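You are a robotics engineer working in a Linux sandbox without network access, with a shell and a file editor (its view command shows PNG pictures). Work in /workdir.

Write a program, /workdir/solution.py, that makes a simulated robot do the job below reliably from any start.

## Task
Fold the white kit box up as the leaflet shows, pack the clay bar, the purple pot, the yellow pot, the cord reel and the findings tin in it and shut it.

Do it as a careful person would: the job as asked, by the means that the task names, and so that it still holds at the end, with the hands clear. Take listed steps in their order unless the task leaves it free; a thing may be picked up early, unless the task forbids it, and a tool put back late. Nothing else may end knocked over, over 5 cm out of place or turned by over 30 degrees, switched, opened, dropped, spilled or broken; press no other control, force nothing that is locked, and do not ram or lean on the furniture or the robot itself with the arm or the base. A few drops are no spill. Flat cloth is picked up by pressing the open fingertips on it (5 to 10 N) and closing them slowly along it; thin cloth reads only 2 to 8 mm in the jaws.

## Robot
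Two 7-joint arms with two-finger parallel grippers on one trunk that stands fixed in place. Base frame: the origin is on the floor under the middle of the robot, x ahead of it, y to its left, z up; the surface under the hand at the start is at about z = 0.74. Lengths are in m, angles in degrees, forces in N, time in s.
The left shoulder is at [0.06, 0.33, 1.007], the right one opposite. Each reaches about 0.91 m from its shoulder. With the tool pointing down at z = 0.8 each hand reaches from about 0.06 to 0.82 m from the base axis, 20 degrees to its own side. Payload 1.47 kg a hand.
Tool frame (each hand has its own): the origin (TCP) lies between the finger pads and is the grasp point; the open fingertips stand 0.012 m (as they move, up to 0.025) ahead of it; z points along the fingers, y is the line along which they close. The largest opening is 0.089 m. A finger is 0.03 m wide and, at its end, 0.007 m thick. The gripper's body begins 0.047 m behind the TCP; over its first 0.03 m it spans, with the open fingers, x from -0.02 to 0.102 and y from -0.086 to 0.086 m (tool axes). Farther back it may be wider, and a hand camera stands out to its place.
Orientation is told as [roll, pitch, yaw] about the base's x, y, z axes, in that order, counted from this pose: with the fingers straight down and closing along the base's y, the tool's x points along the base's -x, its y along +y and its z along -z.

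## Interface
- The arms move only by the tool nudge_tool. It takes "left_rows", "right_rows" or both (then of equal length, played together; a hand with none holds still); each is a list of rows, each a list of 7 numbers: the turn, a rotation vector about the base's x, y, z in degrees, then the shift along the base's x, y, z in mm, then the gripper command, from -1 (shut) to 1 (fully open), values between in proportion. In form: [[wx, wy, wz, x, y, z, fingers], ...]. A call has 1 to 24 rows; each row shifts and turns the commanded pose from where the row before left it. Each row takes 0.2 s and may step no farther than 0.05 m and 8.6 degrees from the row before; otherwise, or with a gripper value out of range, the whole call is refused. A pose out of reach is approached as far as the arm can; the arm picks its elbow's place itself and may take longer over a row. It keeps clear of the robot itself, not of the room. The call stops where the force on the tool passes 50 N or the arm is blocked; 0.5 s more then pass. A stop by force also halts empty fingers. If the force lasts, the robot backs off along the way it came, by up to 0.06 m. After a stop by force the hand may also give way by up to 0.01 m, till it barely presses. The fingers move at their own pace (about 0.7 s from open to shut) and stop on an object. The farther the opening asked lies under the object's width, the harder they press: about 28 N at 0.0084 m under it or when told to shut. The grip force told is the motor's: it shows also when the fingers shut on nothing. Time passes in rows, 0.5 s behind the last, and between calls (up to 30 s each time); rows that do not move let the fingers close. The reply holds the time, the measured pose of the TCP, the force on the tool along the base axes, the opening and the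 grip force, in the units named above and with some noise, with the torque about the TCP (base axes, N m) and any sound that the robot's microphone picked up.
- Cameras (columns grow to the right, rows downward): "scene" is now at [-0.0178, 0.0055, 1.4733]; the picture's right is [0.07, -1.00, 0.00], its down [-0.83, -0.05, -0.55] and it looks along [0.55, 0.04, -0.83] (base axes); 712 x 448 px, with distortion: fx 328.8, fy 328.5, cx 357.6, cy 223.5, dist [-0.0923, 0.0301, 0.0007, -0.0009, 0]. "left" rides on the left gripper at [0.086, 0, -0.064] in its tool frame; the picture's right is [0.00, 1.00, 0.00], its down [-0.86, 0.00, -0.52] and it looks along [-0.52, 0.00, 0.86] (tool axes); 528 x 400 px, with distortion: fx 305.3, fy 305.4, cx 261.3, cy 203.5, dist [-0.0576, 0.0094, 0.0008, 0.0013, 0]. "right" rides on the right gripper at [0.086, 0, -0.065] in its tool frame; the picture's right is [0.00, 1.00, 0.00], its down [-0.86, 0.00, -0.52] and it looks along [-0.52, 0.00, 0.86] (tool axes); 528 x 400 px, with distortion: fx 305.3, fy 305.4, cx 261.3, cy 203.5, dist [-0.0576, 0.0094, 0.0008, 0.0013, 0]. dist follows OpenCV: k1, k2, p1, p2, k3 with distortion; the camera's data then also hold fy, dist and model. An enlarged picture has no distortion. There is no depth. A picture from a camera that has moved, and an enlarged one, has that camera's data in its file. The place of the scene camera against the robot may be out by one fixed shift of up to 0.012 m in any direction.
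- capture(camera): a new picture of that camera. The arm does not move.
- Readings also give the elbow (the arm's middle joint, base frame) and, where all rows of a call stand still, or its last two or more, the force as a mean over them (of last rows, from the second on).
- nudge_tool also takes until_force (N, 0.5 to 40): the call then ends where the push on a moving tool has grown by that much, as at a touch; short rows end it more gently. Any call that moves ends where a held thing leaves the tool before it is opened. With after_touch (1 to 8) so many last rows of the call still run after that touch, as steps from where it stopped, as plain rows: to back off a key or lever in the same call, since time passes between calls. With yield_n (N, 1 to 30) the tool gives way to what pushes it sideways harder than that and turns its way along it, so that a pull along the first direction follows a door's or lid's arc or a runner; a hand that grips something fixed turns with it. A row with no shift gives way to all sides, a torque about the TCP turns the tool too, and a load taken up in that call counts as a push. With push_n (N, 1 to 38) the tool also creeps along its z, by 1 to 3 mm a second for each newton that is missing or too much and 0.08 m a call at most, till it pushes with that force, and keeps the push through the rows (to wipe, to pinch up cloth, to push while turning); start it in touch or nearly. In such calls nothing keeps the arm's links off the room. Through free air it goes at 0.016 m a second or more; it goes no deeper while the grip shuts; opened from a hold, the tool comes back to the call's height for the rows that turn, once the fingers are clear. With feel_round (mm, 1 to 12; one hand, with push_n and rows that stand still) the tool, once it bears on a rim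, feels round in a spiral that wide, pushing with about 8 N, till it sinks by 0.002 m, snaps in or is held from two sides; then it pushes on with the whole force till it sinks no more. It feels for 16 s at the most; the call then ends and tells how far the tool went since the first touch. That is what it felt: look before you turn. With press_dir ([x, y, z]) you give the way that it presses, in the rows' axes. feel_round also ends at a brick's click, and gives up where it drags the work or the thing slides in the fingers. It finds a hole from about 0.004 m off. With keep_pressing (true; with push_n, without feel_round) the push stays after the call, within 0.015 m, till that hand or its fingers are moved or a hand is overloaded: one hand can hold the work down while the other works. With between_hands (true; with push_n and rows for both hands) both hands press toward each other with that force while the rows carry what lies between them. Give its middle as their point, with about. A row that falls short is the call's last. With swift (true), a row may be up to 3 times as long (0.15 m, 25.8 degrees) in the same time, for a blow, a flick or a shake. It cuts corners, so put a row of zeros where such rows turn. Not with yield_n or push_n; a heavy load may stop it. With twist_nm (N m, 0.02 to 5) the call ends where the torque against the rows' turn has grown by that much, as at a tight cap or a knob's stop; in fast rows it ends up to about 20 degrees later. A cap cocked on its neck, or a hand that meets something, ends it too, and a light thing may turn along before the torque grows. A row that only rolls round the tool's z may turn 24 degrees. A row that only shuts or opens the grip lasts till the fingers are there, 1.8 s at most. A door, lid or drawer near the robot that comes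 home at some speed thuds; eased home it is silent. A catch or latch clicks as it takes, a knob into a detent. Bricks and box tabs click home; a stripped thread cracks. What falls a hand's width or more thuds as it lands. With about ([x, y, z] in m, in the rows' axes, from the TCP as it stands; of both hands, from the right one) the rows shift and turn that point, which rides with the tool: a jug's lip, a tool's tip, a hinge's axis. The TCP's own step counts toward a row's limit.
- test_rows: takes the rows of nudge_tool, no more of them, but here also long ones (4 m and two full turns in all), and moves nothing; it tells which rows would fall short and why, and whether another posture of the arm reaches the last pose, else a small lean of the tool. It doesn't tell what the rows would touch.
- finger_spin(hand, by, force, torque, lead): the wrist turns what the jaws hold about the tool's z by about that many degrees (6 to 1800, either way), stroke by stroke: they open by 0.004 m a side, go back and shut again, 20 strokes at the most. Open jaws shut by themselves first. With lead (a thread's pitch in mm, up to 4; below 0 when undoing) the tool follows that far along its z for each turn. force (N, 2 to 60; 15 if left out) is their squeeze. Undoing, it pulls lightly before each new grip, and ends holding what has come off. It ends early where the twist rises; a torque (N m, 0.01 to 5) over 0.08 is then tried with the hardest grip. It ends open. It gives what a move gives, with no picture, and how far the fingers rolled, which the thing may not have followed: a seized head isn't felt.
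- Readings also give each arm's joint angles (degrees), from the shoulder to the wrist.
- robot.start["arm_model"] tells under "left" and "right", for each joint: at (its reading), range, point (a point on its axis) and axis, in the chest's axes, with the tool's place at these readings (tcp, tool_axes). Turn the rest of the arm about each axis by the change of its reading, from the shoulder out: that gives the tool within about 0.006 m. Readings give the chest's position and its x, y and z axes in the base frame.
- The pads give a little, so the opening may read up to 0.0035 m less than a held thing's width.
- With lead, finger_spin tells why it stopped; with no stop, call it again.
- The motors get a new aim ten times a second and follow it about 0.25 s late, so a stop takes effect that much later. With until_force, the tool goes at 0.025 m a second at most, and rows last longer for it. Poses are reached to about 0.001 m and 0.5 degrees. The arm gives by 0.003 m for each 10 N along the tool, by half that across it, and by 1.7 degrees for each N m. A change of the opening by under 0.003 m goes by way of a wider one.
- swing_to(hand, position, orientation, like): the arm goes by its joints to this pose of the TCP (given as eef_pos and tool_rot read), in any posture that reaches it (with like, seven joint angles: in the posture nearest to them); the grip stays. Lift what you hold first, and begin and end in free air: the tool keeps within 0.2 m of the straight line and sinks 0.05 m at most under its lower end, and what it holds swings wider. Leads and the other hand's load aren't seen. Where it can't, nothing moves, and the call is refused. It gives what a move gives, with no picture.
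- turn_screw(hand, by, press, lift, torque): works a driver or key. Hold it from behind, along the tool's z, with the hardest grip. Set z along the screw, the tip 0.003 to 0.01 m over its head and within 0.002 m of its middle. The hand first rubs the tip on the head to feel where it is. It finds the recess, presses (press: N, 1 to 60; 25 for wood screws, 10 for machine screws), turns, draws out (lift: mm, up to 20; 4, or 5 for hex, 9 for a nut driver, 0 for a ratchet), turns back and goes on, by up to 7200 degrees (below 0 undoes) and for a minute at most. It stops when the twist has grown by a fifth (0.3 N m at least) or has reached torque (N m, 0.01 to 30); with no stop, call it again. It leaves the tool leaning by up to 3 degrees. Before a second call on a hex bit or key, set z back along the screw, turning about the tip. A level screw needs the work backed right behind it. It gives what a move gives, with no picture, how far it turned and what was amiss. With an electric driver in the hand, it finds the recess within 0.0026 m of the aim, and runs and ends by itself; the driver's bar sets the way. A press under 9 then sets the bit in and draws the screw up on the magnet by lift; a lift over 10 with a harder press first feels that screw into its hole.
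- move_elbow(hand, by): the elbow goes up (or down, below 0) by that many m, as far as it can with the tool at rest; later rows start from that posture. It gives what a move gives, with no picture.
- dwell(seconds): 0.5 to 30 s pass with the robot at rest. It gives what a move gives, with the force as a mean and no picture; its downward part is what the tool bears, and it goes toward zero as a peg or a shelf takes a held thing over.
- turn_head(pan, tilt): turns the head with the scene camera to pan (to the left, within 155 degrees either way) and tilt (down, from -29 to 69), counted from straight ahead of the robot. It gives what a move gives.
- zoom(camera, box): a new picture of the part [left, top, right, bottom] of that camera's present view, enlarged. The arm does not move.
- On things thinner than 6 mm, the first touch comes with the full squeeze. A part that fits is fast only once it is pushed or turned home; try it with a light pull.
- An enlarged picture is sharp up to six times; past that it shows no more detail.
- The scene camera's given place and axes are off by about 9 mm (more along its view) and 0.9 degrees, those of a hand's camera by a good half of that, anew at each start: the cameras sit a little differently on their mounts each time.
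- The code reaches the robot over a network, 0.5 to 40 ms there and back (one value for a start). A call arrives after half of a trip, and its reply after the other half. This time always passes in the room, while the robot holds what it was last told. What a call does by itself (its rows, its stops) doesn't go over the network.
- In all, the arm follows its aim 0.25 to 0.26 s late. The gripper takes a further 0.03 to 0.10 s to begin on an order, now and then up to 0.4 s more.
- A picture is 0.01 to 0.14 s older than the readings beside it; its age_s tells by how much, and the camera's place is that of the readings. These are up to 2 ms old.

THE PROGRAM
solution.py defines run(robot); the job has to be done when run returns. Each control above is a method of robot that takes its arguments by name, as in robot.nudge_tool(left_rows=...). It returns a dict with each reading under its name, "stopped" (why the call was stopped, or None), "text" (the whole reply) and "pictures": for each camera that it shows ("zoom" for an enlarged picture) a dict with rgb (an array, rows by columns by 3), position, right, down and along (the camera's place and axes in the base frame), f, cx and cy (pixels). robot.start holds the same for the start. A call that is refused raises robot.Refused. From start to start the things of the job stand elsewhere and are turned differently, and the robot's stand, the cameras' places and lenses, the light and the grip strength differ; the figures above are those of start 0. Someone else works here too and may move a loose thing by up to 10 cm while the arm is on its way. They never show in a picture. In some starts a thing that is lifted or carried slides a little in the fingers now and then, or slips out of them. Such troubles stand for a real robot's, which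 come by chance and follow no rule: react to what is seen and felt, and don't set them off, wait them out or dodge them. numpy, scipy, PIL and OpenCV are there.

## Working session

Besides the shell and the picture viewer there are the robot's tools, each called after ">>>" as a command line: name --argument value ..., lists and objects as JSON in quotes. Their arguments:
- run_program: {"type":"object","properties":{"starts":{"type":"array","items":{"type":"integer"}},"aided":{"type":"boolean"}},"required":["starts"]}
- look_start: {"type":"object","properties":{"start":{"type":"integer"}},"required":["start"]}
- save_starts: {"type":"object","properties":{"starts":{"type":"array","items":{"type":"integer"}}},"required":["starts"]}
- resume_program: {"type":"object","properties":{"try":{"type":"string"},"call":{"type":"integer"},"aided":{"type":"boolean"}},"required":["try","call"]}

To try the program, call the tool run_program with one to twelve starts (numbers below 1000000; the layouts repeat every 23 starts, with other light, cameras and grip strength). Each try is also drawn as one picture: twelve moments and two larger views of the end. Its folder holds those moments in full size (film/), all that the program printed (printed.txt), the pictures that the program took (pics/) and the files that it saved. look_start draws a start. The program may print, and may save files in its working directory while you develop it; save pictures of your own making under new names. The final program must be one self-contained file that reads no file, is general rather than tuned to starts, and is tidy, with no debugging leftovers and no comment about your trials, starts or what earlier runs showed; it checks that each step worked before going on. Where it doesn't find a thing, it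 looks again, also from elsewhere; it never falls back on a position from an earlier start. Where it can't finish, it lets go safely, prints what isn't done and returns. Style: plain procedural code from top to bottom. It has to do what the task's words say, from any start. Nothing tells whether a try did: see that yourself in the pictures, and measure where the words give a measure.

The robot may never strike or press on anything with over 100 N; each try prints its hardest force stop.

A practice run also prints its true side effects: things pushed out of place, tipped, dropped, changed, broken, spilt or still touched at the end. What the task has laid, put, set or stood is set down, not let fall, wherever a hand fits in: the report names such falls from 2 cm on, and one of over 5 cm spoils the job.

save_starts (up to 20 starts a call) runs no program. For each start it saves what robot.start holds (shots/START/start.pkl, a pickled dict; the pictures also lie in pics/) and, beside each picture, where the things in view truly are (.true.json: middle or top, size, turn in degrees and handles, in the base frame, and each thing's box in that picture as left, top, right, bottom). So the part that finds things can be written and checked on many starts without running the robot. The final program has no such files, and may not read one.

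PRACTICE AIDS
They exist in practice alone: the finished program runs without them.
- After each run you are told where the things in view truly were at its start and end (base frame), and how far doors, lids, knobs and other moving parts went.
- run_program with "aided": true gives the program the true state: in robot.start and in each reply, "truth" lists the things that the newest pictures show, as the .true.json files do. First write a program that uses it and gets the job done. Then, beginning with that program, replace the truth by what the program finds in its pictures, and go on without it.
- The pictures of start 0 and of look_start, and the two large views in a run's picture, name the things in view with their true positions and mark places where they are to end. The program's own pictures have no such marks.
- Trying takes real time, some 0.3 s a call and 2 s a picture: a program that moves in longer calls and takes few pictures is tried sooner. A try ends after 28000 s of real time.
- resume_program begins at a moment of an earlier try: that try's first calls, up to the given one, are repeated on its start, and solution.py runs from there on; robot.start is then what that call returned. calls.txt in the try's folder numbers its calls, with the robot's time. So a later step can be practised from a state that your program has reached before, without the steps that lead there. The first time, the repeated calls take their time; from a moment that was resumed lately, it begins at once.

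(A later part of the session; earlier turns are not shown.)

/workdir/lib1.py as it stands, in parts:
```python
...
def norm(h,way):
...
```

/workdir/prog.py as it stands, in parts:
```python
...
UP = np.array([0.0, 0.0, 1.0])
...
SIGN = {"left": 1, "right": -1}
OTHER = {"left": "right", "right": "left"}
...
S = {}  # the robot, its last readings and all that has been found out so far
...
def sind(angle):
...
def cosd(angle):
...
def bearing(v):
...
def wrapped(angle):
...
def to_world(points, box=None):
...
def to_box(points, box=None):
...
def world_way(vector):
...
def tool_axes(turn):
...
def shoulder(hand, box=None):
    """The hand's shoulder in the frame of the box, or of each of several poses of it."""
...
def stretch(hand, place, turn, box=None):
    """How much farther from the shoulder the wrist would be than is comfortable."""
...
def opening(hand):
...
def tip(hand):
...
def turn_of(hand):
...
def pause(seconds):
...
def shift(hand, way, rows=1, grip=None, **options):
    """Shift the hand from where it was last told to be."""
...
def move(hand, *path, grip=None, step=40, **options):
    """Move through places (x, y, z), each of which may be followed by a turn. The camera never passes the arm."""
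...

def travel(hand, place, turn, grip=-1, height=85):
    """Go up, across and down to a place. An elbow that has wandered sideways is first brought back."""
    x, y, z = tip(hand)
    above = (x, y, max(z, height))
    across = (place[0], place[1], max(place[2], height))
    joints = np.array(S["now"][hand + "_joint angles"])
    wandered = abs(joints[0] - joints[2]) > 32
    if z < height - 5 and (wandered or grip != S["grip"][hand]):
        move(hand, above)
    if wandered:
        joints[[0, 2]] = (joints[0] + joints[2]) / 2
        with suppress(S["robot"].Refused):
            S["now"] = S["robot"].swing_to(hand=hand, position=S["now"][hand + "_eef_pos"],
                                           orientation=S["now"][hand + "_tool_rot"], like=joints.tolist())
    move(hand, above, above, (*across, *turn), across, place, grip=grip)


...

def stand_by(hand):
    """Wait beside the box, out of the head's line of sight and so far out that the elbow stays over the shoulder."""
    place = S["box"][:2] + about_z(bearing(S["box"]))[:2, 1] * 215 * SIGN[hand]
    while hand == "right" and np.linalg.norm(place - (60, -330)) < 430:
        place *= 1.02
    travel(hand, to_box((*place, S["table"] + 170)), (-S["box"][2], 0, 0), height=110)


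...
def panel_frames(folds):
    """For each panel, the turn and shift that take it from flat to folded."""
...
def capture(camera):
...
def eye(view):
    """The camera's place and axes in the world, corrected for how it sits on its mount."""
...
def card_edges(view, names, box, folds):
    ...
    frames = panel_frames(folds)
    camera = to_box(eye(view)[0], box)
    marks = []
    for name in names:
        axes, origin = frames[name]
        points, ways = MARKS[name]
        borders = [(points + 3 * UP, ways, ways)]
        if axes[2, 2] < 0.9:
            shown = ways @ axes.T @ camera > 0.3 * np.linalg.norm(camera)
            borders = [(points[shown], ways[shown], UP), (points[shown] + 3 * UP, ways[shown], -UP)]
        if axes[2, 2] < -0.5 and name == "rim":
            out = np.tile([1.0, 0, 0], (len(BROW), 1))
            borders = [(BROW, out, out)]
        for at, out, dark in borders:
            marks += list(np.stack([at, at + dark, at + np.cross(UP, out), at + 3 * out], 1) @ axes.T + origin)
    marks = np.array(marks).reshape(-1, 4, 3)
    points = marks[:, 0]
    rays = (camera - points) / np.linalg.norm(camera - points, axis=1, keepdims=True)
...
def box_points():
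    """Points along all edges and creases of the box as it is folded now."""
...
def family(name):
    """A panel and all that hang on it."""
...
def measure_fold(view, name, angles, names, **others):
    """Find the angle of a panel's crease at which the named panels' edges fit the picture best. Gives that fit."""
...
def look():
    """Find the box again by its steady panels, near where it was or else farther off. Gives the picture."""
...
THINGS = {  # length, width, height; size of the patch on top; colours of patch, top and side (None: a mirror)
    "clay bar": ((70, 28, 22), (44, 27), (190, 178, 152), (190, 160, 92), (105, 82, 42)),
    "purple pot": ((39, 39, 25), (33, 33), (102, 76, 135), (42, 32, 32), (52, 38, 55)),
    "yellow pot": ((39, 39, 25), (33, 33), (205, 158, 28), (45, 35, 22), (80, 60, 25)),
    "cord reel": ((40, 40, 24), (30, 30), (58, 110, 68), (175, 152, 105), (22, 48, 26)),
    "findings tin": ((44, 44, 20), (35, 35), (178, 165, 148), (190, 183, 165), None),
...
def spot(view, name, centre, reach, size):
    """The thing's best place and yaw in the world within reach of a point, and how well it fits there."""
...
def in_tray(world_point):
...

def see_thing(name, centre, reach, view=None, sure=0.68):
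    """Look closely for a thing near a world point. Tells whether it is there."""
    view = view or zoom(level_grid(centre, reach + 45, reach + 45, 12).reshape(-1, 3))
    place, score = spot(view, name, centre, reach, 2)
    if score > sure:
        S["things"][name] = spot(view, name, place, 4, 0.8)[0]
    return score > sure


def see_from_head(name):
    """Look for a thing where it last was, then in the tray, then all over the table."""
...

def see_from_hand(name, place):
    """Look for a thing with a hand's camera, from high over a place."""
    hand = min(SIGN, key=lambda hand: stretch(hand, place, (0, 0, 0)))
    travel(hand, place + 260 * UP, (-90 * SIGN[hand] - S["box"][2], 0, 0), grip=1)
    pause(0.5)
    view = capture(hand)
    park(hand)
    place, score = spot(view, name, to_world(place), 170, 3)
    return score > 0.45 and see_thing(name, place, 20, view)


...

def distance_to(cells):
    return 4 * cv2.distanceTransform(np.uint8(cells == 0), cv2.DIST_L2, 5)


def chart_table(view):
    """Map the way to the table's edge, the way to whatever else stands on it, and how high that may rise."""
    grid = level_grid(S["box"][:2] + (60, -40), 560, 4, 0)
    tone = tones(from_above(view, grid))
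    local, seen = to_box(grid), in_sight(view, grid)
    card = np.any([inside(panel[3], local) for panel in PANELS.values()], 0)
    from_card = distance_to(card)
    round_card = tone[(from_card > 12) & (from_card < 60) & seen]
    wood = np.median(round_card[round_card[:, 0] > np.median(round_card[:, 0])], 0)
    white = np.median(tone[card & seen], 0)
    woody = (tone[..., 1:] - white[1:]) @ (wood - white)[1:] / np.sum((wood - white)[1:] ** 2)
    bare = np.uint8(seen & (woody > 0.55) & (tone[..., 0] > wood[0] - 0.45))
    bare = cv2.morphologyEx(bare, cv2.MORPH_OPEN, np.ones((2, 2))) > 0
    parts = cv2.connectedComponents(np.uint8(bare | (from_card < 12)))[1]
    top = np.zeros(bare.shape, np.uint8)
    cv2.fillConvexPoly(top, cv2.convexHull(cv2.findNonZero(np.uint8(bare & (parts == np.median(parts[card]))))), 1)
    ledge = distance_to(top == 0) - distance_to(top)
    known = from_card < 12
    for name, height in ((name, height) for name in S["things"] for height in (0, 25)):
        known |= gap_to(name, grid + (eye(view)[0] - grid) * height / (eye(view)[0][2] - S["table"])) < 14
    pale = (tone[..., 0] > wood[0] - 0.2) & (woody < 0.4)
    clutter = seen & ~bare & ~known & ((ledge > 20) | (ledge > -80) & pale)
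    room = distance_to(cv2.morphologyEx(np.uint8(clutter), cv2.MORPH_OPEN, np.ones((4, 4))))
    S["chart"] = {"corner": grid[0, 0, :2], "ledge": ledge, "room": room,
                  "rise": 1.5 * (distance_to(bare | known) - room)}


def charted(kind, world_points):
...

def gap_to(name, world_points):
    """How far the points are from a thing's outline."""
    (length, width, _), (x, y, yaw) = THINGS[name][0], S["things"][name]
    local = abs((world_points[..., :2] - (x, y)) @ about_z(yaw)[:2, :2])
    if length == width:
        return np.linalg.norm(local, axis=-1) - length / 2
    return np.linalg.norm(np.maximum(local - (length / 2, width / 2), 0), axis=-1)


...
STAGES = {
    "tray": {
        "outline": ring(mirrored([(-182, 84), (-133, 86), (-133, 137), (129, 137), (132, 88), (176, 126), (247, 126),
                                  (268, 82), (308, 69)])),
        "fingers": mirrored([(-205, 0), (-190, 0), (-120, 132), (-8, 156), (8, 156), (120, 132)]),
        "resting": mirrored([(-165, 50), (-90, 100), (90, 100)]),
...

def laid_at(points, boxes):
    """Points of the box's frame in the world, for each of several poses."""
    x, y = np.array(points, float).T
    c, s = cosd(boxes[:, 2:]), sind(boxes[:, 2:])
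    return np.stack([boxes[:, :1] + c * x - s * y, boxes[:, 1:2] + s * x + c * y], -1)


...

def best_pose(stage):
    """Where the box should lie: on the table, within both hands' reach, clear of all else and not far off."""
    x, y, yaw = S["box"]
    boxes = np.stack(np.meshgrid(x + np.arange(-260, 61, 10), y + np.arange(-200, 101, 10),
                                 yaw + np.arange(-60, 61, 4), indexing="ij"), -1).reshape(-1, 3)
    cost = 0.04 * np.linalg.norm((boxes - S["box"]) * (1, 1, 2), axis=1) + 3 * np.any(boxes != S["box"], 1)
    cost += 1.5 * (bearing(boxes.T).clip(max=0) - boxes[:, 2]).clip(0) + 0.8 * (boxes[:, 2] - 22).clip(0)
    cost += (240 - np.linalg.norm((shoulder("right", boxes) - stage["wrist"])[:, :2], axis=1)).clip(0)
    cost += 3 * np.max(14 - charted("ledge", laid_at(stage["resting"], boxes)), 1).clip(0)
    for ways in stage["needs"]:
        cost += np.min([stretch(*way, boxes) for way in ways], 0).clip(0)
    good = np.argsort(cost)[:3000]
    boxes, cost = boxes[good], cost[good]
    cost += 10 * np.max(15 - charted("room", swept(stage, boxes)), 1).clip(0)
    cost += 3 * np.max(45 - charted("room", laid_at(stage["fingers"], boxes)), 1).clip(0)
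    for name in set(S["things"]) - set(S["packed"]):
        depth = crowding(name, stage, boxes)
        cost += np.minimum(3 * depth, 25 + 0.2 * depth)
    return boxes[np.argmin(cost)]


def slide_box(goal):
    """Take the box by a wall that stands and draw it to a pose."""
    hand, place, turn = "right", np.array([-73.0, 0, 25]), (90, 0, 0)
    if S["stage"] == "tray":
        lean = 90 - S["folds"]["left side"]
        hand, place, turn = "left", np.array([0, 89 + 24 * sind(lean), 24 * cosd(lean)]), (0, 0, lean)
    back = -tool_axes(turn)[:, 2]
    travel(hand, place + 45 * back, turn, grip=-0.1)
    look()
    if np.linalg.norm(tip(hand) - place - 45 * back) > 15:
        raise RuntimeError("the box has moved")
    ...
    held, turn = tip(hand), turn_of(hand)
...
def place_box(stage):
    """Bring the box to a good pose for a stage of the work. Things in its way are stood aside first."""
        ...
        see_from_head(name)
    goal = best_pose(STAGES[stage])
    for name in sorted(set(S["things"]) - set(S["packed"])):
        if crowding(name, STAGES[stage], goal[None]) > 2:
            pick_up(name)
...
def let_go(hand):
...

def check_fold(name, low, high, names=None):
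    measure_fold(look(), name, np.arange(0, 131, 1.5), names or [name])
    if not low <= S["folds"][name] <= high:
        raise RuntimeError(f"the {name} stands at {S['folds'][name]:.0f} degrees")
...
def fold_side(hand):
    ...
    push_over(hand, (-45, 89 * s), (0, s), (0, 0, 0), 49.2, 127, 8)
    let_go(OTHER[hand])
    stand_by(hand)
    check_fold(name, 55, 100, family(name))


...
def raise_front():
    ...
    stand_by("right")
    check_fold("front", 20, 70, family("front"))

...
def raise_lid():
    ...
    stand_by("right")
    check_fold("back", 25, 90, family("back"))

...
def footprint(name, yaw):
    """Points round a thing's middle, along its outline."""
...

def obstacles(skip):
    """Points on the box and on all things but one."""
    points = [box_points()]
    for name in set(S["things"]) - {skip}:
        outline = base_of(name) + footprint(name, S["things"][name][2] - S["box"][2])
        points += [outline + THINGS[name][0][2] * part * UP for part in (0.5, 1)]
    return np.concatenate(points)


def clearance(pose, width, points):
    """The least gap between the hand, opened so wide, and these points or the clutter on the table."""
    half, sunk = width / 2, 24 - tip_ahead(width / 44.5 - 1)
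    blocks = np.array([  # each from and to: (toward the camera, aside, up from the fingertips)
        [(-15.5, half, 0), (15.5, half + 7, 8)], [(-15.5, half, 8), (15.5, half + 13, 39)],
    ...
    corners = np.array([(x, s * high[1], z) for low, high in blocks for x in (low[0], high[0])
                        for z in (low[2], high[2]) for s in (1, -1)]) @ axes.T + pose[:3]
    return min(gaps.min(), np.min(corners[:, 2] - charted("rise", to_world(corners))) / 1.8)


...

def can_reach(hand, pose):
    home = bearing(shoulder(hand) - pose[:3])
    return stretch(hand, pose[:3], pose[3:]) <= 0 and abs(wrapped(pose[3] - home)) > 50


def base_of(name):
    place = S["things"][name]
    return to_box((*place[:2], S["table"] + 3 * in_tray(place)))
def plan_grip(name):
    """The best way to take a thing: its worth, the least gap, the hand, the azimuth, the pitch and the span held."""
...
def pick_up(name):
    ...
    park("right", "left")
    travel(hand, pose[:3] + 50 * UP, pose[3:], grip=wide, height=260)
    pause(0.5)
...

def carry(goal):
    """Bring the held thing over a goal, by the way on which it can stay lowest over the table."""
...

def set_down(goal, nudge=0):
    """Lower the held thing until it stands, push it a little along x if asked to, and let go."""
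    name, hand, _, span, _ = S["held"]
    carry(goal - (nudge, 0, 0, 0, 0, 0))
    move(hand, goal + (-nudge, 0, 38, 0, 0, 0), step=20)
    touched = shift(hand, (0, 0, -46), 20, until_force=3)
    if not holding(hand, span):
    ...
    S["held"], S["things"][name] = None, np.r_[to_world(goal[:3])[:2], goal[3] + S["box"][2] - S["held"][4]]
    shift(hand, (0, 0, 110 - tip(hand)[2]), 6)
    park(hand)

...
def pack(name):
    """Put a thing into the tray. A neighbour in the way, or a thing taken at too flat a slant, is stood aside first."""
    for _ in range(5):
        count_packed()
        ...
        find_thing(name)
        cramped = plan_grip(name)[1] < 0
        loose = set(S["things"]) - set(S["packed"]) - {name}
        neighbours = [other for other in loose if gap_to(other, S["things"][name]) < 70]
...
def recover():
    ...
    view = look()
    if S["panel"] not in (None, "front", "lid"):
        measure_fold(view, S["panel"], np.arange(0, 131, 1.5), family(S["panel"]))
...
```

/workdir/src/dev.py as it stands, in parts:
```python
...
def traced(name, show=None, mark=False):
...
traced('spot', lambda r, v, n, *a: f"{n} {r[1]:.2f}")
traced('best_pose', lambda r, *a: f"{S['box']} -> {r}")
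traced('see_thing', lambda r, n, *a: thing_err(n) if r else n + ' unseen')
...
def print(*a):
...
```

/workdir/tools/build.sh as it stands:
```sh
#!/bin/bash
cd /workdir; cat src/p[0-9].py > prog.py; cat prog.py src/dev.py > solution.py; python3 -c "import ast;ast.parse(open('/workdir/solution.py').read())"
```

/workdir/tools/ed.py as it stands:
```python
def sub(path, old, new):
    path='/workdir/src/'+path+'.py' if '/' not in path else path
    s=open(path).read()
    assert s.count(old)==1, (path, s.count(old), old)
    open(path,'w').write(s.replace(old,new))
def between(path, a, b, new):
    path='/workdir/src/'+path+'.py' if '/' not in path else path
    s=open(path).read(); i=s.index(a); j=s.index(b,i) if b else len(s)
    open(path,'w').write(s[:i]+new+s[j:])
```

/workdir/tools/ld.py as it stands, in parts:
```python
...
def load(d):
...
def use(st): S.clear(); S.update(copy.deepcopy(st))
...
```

```bash
cd /workdir && cat > /tmp/e.py <<'E'
exec(open('/workdir/tools/ed.py').read())
between('p1','def travel(','def stand_by(','''def wandering(hand):
    """How far the elbow has turned sideways, out of the upright plane of the arm."""
    joints = S["now"][hand + "_joint angles"]
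    return abs(joints[0] - joints[2])


def right_the_elbow(hand):
    joints = np.array(S["now"][hand + "_joint angles"])
    joints[[0, 2]] = (joints[0] + joints[2]) / 2
    with suppress(S["robot"].Refused):
        S["now"] = S["robot"].swing_to(hand=hand, position=S["now"][hand + "_eef_pos"],
                                       orientation=S["now"][hand + "_tool_rot"], like=joints.tolist())


def travel(hand, place, turn, grip=-1, height=85):
    """Go up, across and down to a place. An elbow that has wandered sideways is first brought back."""
    x, y, z = tip(hand)
    above = (x, y, max(z, height))
    across = (place[0], place[1], max(place[2], height))
    wandered = wandering(hand) > 32
    if z < height - 5 and (wandered or grip != S["grip"][hand]):
        move(hand, above)
    if wandered:
        right_the_elbow(hand)
    move(hand, above, above, (*across, *turn), across, place, grip=grip)


def park(*hands):
    """Raise hands in front of their shoulders, where they hide nothing and leave room for each other."""
    for hand in hands:
        place = to_box((500, 300 if hand == "left" else min(S["box"][1], 0) - 300, 1080))
        if np.linalg.norm(tip(hand) - place) > 30:
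            cross_to(hand, (*place, -S["box"][2], 0, 0))
        if wandering(hand) > 20:
            right_the_elbow(hand)


''')
sub('p2','''            shown = ways @ axes.T @ camera > 0.3 * np.linalg.norm(camera)
''','''            toward = (camera - origin) @ axes - points
            shown = np.sum(ways * toward, 1) > 0.3 * np.linalg.norm(toward, axis=1)
''')
sub('p3','sure=0.68','sure=0.66')
between('p3','def see_from_hand(','def distance_to(','''def see_from_hand(name, x, y, azimuth):
    """Look for a thing from over a place, with a hand's camera that stands toward an azimuth and looks back."""
    hand = min(SIGN, key=lambda hand: stretch(hand, (x, y, 0), (0, 0, 0)))
    if charted("ledge", to_world((x, y, 0))) < -120 or stretch(hand, (x, y, 0), (0, 0, 0)) > 130:
        return False
    S["grip"][hand] = 1
    cross_to(hand, (x, y, 160, azimuth, 0, 0))
    pause(0.5)
    view = capture(hand)
    park(hand)
    place, score = spot(view, name, to_world((x - 60 * cosd(azimuth), y - 60 * sind(azimuth), 0)), 170, 3)
    return score > 0.45 and see_thing(name, place, 20, view)


def find_thing(name):
    """Look with the head, and then with the hands where the head cannot see: under and behind the lid, in the tray."""
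    lookouts = ((170, -190, -90), (350, 0, 0), (170, 190, 90), (0, 0, 0), (400, -220, 0), (400, 160, 0))
    if not see_from_head(name) and not any(see_from_hand(name, *lookout) for lookout in lookouts):
        raise RuntimeError(f"the {name} was not found")


''')
sub('p3','''    """Map the way to the table's edge, the way to whatever else stands on it, and how high that may rise."""''','''    """Map the way to the table's edge and to whatever else stands on it, how high that may rise and what it hides."""''')
sub('p3','''    S["chart"] = {"corner": grid[0, 0, :2], "ledge": ledge, "room": room,
                  "rise": 1.5 * (distance_to(bare | known) - room)}''','''    free = bare | known
    S["chart"] = {"corner": grid[0, 0, :2], "eye": eye(view)[0], "ledge": ledge, "room": room,
                  "rise": 1.5 * (distance_to(free) - room), "open": distance_to(~free) - distance_to(free)}''')
sub('p3','''def gap_to(''','''def headroom(world_points):
    """How clear points in the air are of the table's clutter: by being high enough or in front of bare table."""
    if "chart" not in S:
        return np.full(len(world_points), np.inf)
    head, height = S["chart"]["eye"], world_points[:, 2] - S["table"]
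    nearer = np.maximum(1 - height / (head[2] - S["table"]), 0.1)
    behind = head + (world_points - head) / nearer[:, None]
    return np.maximum((height - charted("rise", world_points)) / 1.8, 0.7 * nearer * charted("open", behind))


def gap_to(''')

# placing the box
sub('p4','''def laid_at(''','''SPINE = [(x, 0) for x in range(0, 181, 30)]


def laid_at(''')
sub('p4',''']]},
}


SPINE''',''']]},
}
SPINE''')
sub('p4','''def best_pose(stage):
    """Where the box should lie: on the table, within both hands' reach, clear of all else and not far off."""''','''def hemmed_in(name):
    """Whether a thing lies so close to the box that the fingers cannot take it."""
    near = gap_to(name, laid_at(SPINE, S["box"][None])).min() < 130
    return near and not in_tray(S["things"][name]) and plan_grip(name)[1] < 3


def best_pose(stage, movable, stuck):
    """Where the box should lie: on the table, within both hands' reach, clear of all else and not far off."""''')
sub('p4','''    good = np.argsort(cost)[:3000]''','''    for name in stuck:
        cost += 3 * np.max(150 - gap_to(name, laid_at(SPINE, boxes)), 1).clip(0)
    good = np.argsort(cost)[:3000]''')
sub('p4','''    for name in set(S["things"]) - set(S["packed"]):
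        depth''','''    for name in movable:
        depth''')
sub('p4','''    goal = best_pose(STAGES[stage])
    for name in sorted(set(S["things"]) - set(S["packed"])):
''','''    loose = [name for name in S["things"] if name not in S["packed"] and not in_tray(S["things"][name])]
    stuck = [name for name in loose if hemmed_in(name)]
    movable = [name for name in loose if name not in stuck]
    goal = best_pose(STAGES[stage], movable, stuck)
    for name in movable:
''')
sub('p4','''    travel(hand, place + 45 * back, turn, grip=-0.1)''','''    travel(hand, place + 45 * back, turn, grip=-0.1, height=110)''')

sub('p5','''def check_fold(name, low, high, names=None):
    measure_fold(look(), name, np.arange(0, 131, 1.5), names or [name])
''','''def check_fold(name, low, high, hand_view=None):
    head_view = look()
    measure_fold(hand_view or head_view, name, np.arange(0, 131, 1.5), family(name))
''')
sub('p5','check_fold(name, 55, 100, family(name))','check_fold(name, 55, 100)')
sub('p5','check_fold("front", 20, 70, family("front"))','check_fold("front", 20, 70)')
sub('p6','check_fold("back", 25, 90, family("back"))','check_fold("back", 22, 90)')
sub('p6','''    let_go(OTHER[hand])
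    stand_by(hand)
    check_fold("flap", 62, 110)''','''    let_go(OTHER[hand])
    view = capture(hand)
    stand_by(hand)
    check_fold("flap", 62, 110, view)''')
sub('p9','(None, "front", "lid")','(None, "front", "flap", "lid")')

between('p7','def obstacles(','def clearance(','''def obstacles(skip):
    """Points on the box, in the space under its panels and on all things but one."""
    axes, origin = panel_frames(S["folds"])["lid"]
    lid = np.array([(x, y, 1.5) for x in range(145, 260, 20) for y in range(-60, 61, 20)]) @ axes.T + origin
    card = np.r_[box_points(), lid]
    points = [card] + [card[card[:, 2] > drop] - drop * UP for drop in range(25, 200, 25)]
    for name in set(S["things"]) - {skip}:
        outline = base_of(name) + footprint(name, S["things"][name][2] - S["box"][2])
        points += [outline + THINGS[name][0][2] * part * UP for part in (0.5, 1)]
    return np.concatenate(points)


''')
sub('p7','''                        for z in (low[2], high[2]) for s in (1, -1)]) @ axes.T + pose[:3]
    return min(gaps.min(), np.min(corners[:, 2] - charted("rise", to_world(corners))) / 1.8)
''','''                        for z in np.linspace(low[2], high[2], 4) for s in (1, -1)]) @ axes.T + pose[:3]
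    return min(gaps.min(), headroom(to_world(corners)).min())


def cross_to(hand, goal, name=None):
    """Bring the hand to a pose, climbing only over what is in the way of it or of the named thing."""
    start, goal = np.r_[tip(hand), turn_of(hand)], np.array(goal, float)
    for pose in (start, goal):
        home = bearing(shoulder(hand) - pose[:3])
        pose[3] = (pose[3] - home) % 360 + home
    goal[3] += 360 * round((bearing(shoulder(hand) - start[:3]) - bearing(shoulder(hand) - goal[:3])) / 360)
    points, parts = obstacles(name), np.linspace(0, 1, 13)[:, None]
    width = max(opening(hand), 44.5 * (S["grip"][hand] + 1))
    radius = 30 + (THINGS[name][0][0] / 2 if name else 0)
    aside = np.r_[np.cross(UP, goal[:3] - start[:3]), 0, 0, 0] / (np.linalg.norm((goal - start)[:2]) + 20)
    routes = []
    for bow in (0, 50, -50, 100, -100):
        poses = start + (goal - start) * parts + aside * bow * np.sin(np.pi * parts ** 1.5)
        for pose in poses:
            under = points[np.linalg.norm(points[:, :2] - pose[:2], axis=1) < radius, 2]
            pose[2] = max([pose[2], 42, *(under + 22)])
            while clearance(pose, width, points) < 12 and pose[2] < 260:
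                pose[2] += 12
        raised = np.maximum(poses[:, 2] - np.linspace(start[2], goal[2], 13), 0) > 1
        heights = np.pad(poses[:, 2] * raised, 1)
        poses[:, 2] = np.max([poses[:, 2], heights[2:], heights[:-2]], 0)
        off_table = np.max(30 - charted("ledge", to_world(poses[:, :3]))).clip(0) if S["held"] else 0
        routes.append((poses[:, 2].mean() + 0.1 * abs(bow) + 2 * off_table, bow, poses))
    move(hand, *min(routes)[2], goal, step=25 if S["held"] else 45)
''')
sub('p7','''def can_reach(hand, pose):
    home = bearing(shoulder(hand) - pose[:3])
    return stretch(hand, pose[:3], pose[3:]) <= 0 and abs(wrapped(pose[3] - home)) > 50
''','''def can_reach(hand, pose):
    """Not too far, the camera clear of the arm, and not so near the right shoulder that the elbow swings outward."""
    wrist = world_way(pose[:3] - 271 * tool_axes(pose[3:])[:, 2] - shoulder(hand))
    if hand == "right" and wrist[1] > 0 and np.hypot(*wrist[:2]) < 370:
        return False
    return stretch(hand, pose[:3], pose[3:]) <= 0 and abs(wrapped(pose[3] - bearing(shoulder(hand) - pose[:3]))) > 50
''')
sub('p7','''    travel(hand, pose[:3] + 50 * UP, pose[3:], grip=wide, height=260)''','''    S["grip"][hand] = wide
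    cross_to(hand, pose + (0, 0, 50, 0, 0, 0), name)''')
between('p7','def carry(','def set_down(','')
sub('p7','''    carry(goal - (nudge, 0, 0, 0, 0, 0))
    move(hand, goal + (-nudge, 0, 38, 0, 0, 0), step=20)
''','''    cross_to(hand, goal + (-nudge, 0, 38, 0, 0, 0), name)
''')
sub('p7','''    shift(hand, (0, 0, 110 - tip(hand)[2]), 6)
    park(hand)''','''    shift(hand, (0, 0, 75 - tip(hand)[2]), 5)
    park(hand)''')
sub('p7','''        cramped = plan_grip(name)[1] < 0
''','''        if hemmed_in(name):
            place_box("lid")
            continue
        cramped = plan_grip(name)[1] < 0
''')
sub('p7','''    """Put a thing into the tray. A neighbour in the way, or a thing taken at too flat a slant, is stood aside first."""
    for _ in range(5):''','''    """Put a thing into the tray. Room is made round it first; if taken at a slant, it may be stood nearer first."""
    for _ in range(6):''')
sub('dev','''traced('best_pose', lambda r, *a: f"{S['box']} -> {r}")''','''traced('best_pose', lambda r, *a: f"{S['box']} -> {r} stuck {a[2]}")''')
E
python3 /tmp/e.py; tools/build.sh; grep -n "park(" prog.py; cat > /tmp/t.py <<'E'
exec(open('/workdir/tools/ld.py').read())
for d in ('078_start7','078_start12','078_start17','072_start1'):
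    D=load('runs/'+d)
    src=D if d!='072_start1' else load('runs/065_start1')
    v=[v for v in src['views'] if v['n']<=48 and v['view']['focus'][0]<400 and v['view']['camera']=='scene'][-1]; use(v['state']); chart_table(v['view']); C=S['chart']
    n=[k for k,m in D['marks'].items() if m['folds']['back']>20][0]; use(D['marks'][n]); S['chart']=C
    for name in S['things']:
        t=time.time(); r=plan_grip(name); print(d,name,base_of(name).round(),'gap%.0f'%r[1],r[2],round(r[3]),r[4:],'%.1fs'%(time.time()-t),hemmed_in(name))
E
python3 /tmp/t.py
```

```text
219:def park(*hands):
616:    park("right")
630:        park(hand)
740:    park(hand)
1328:    park("right", "left")
1362:    park(hand)
1391:    park("right", "left")
1529:    park(*sorted(SIGN, key=lambda hand: -SIGN[hand] * world_tool(hand)[0][1]))
078_start7 clay bar [ 132. -226.    0.] gap43 right 53 (0, 28) 0.4s False
078_start7 purple pot [ 421. -388.    0.] gap-10 right 0 (24, 39) 0.6s False
078_start7 yellow pot [ 402. -272.    0.] gap28 right 12 (24, 39) 0.6s False
078_start7 cord reel [ 313. -152.    0.] gap34 right 12 (6, 40) 1.2s False
078_start7 findings tin [-102. -188.    0.] gap44 left 300 (0, 44) 1.6s False
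078_start12 clay bar [  85. -163.    0.] gap17 right 24 (12, 28) 0.3s False
078_start12 purple pot [473.  63.   0.] gap32 left 348 (24, 39) 0.7s False
078_start12 yellow pot [410. -34.   0.] gap47 left 336 (18, 39) 0.7s False
078_start12 cord reel [ 125. -246.    0.] gap34 right 12 (0, 40) 2.3s False
078_start12 findings tin [ 197. -220.    0.] gap30 right 12 (0, 44) 2.2s False
078_start17 clay bar [435.  40.   0.] gap24 left 27 (36, 28) 0.1s False
078_start17 purple pot [501. 156.   0.] gap25 left 0 (42, 39) 0.5s False
078_start17 yellow pot [384. -24.   0.] gap20 left 24 (24, 39) 0.9s False
078_start17 cord reel [ 322. -115.    0.] gap21 right 24 (12, 40) 1.5s False
078_start17 findings tin [ 231. -286.    0.] gap28 right 48 (0, 44) 2.3s False
072_start1 clay bar [ 174. -230.    0.] gap33 right 328 (0, 28) 0.3s False
072_start1 findings tin [  -9. -209.    0.] gap23 right 36 (0, 44) 2.6s False
072_start1 cord reel [  76. -241.    0.] gap23 right 72 (0, 40) 2.2s False
072_start1 purple pot [ 387. -140.    0.] gap23 right 0 (24, 39) 0.8s False
072_start1 yellow pot [ 381. -223.    0.] gap23 right 0 (24, 39) 0.8s False
```

```bash
cd /workdir && ls && wc -l src/*.py && cat tools/build.sh && ls runs | tail -8
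```

```text
lib0.py
lib1.py
lib2.py
lset.pkl
main.py
pics
prog.py
runs
shots
solution.py
src
src_bak_065
start0
steps1.py
steps2.py
tools
tset.pkl
view
  120 src/dev.py
  244 src/p1.py
  390 src/p2.py
  178 src/p3.py
  120 src/p4.py
  218 src/p5.py
   49 src/p6.py
  242 src/p7.py
   69 src/p8.py
   77 src/p9.py
 1707 total
#!/bin/bash
cd /workdir; cat src/p[0-9].py > prog.py; cat prog.py src/dev.py > solution.py; python3 -c "import ast;ast.parse(open('/workdir/solution.py').read())"
075_start12
075_start17
075_start7
076_start17
077_start17
078_start12
078_start17
078_start7
```

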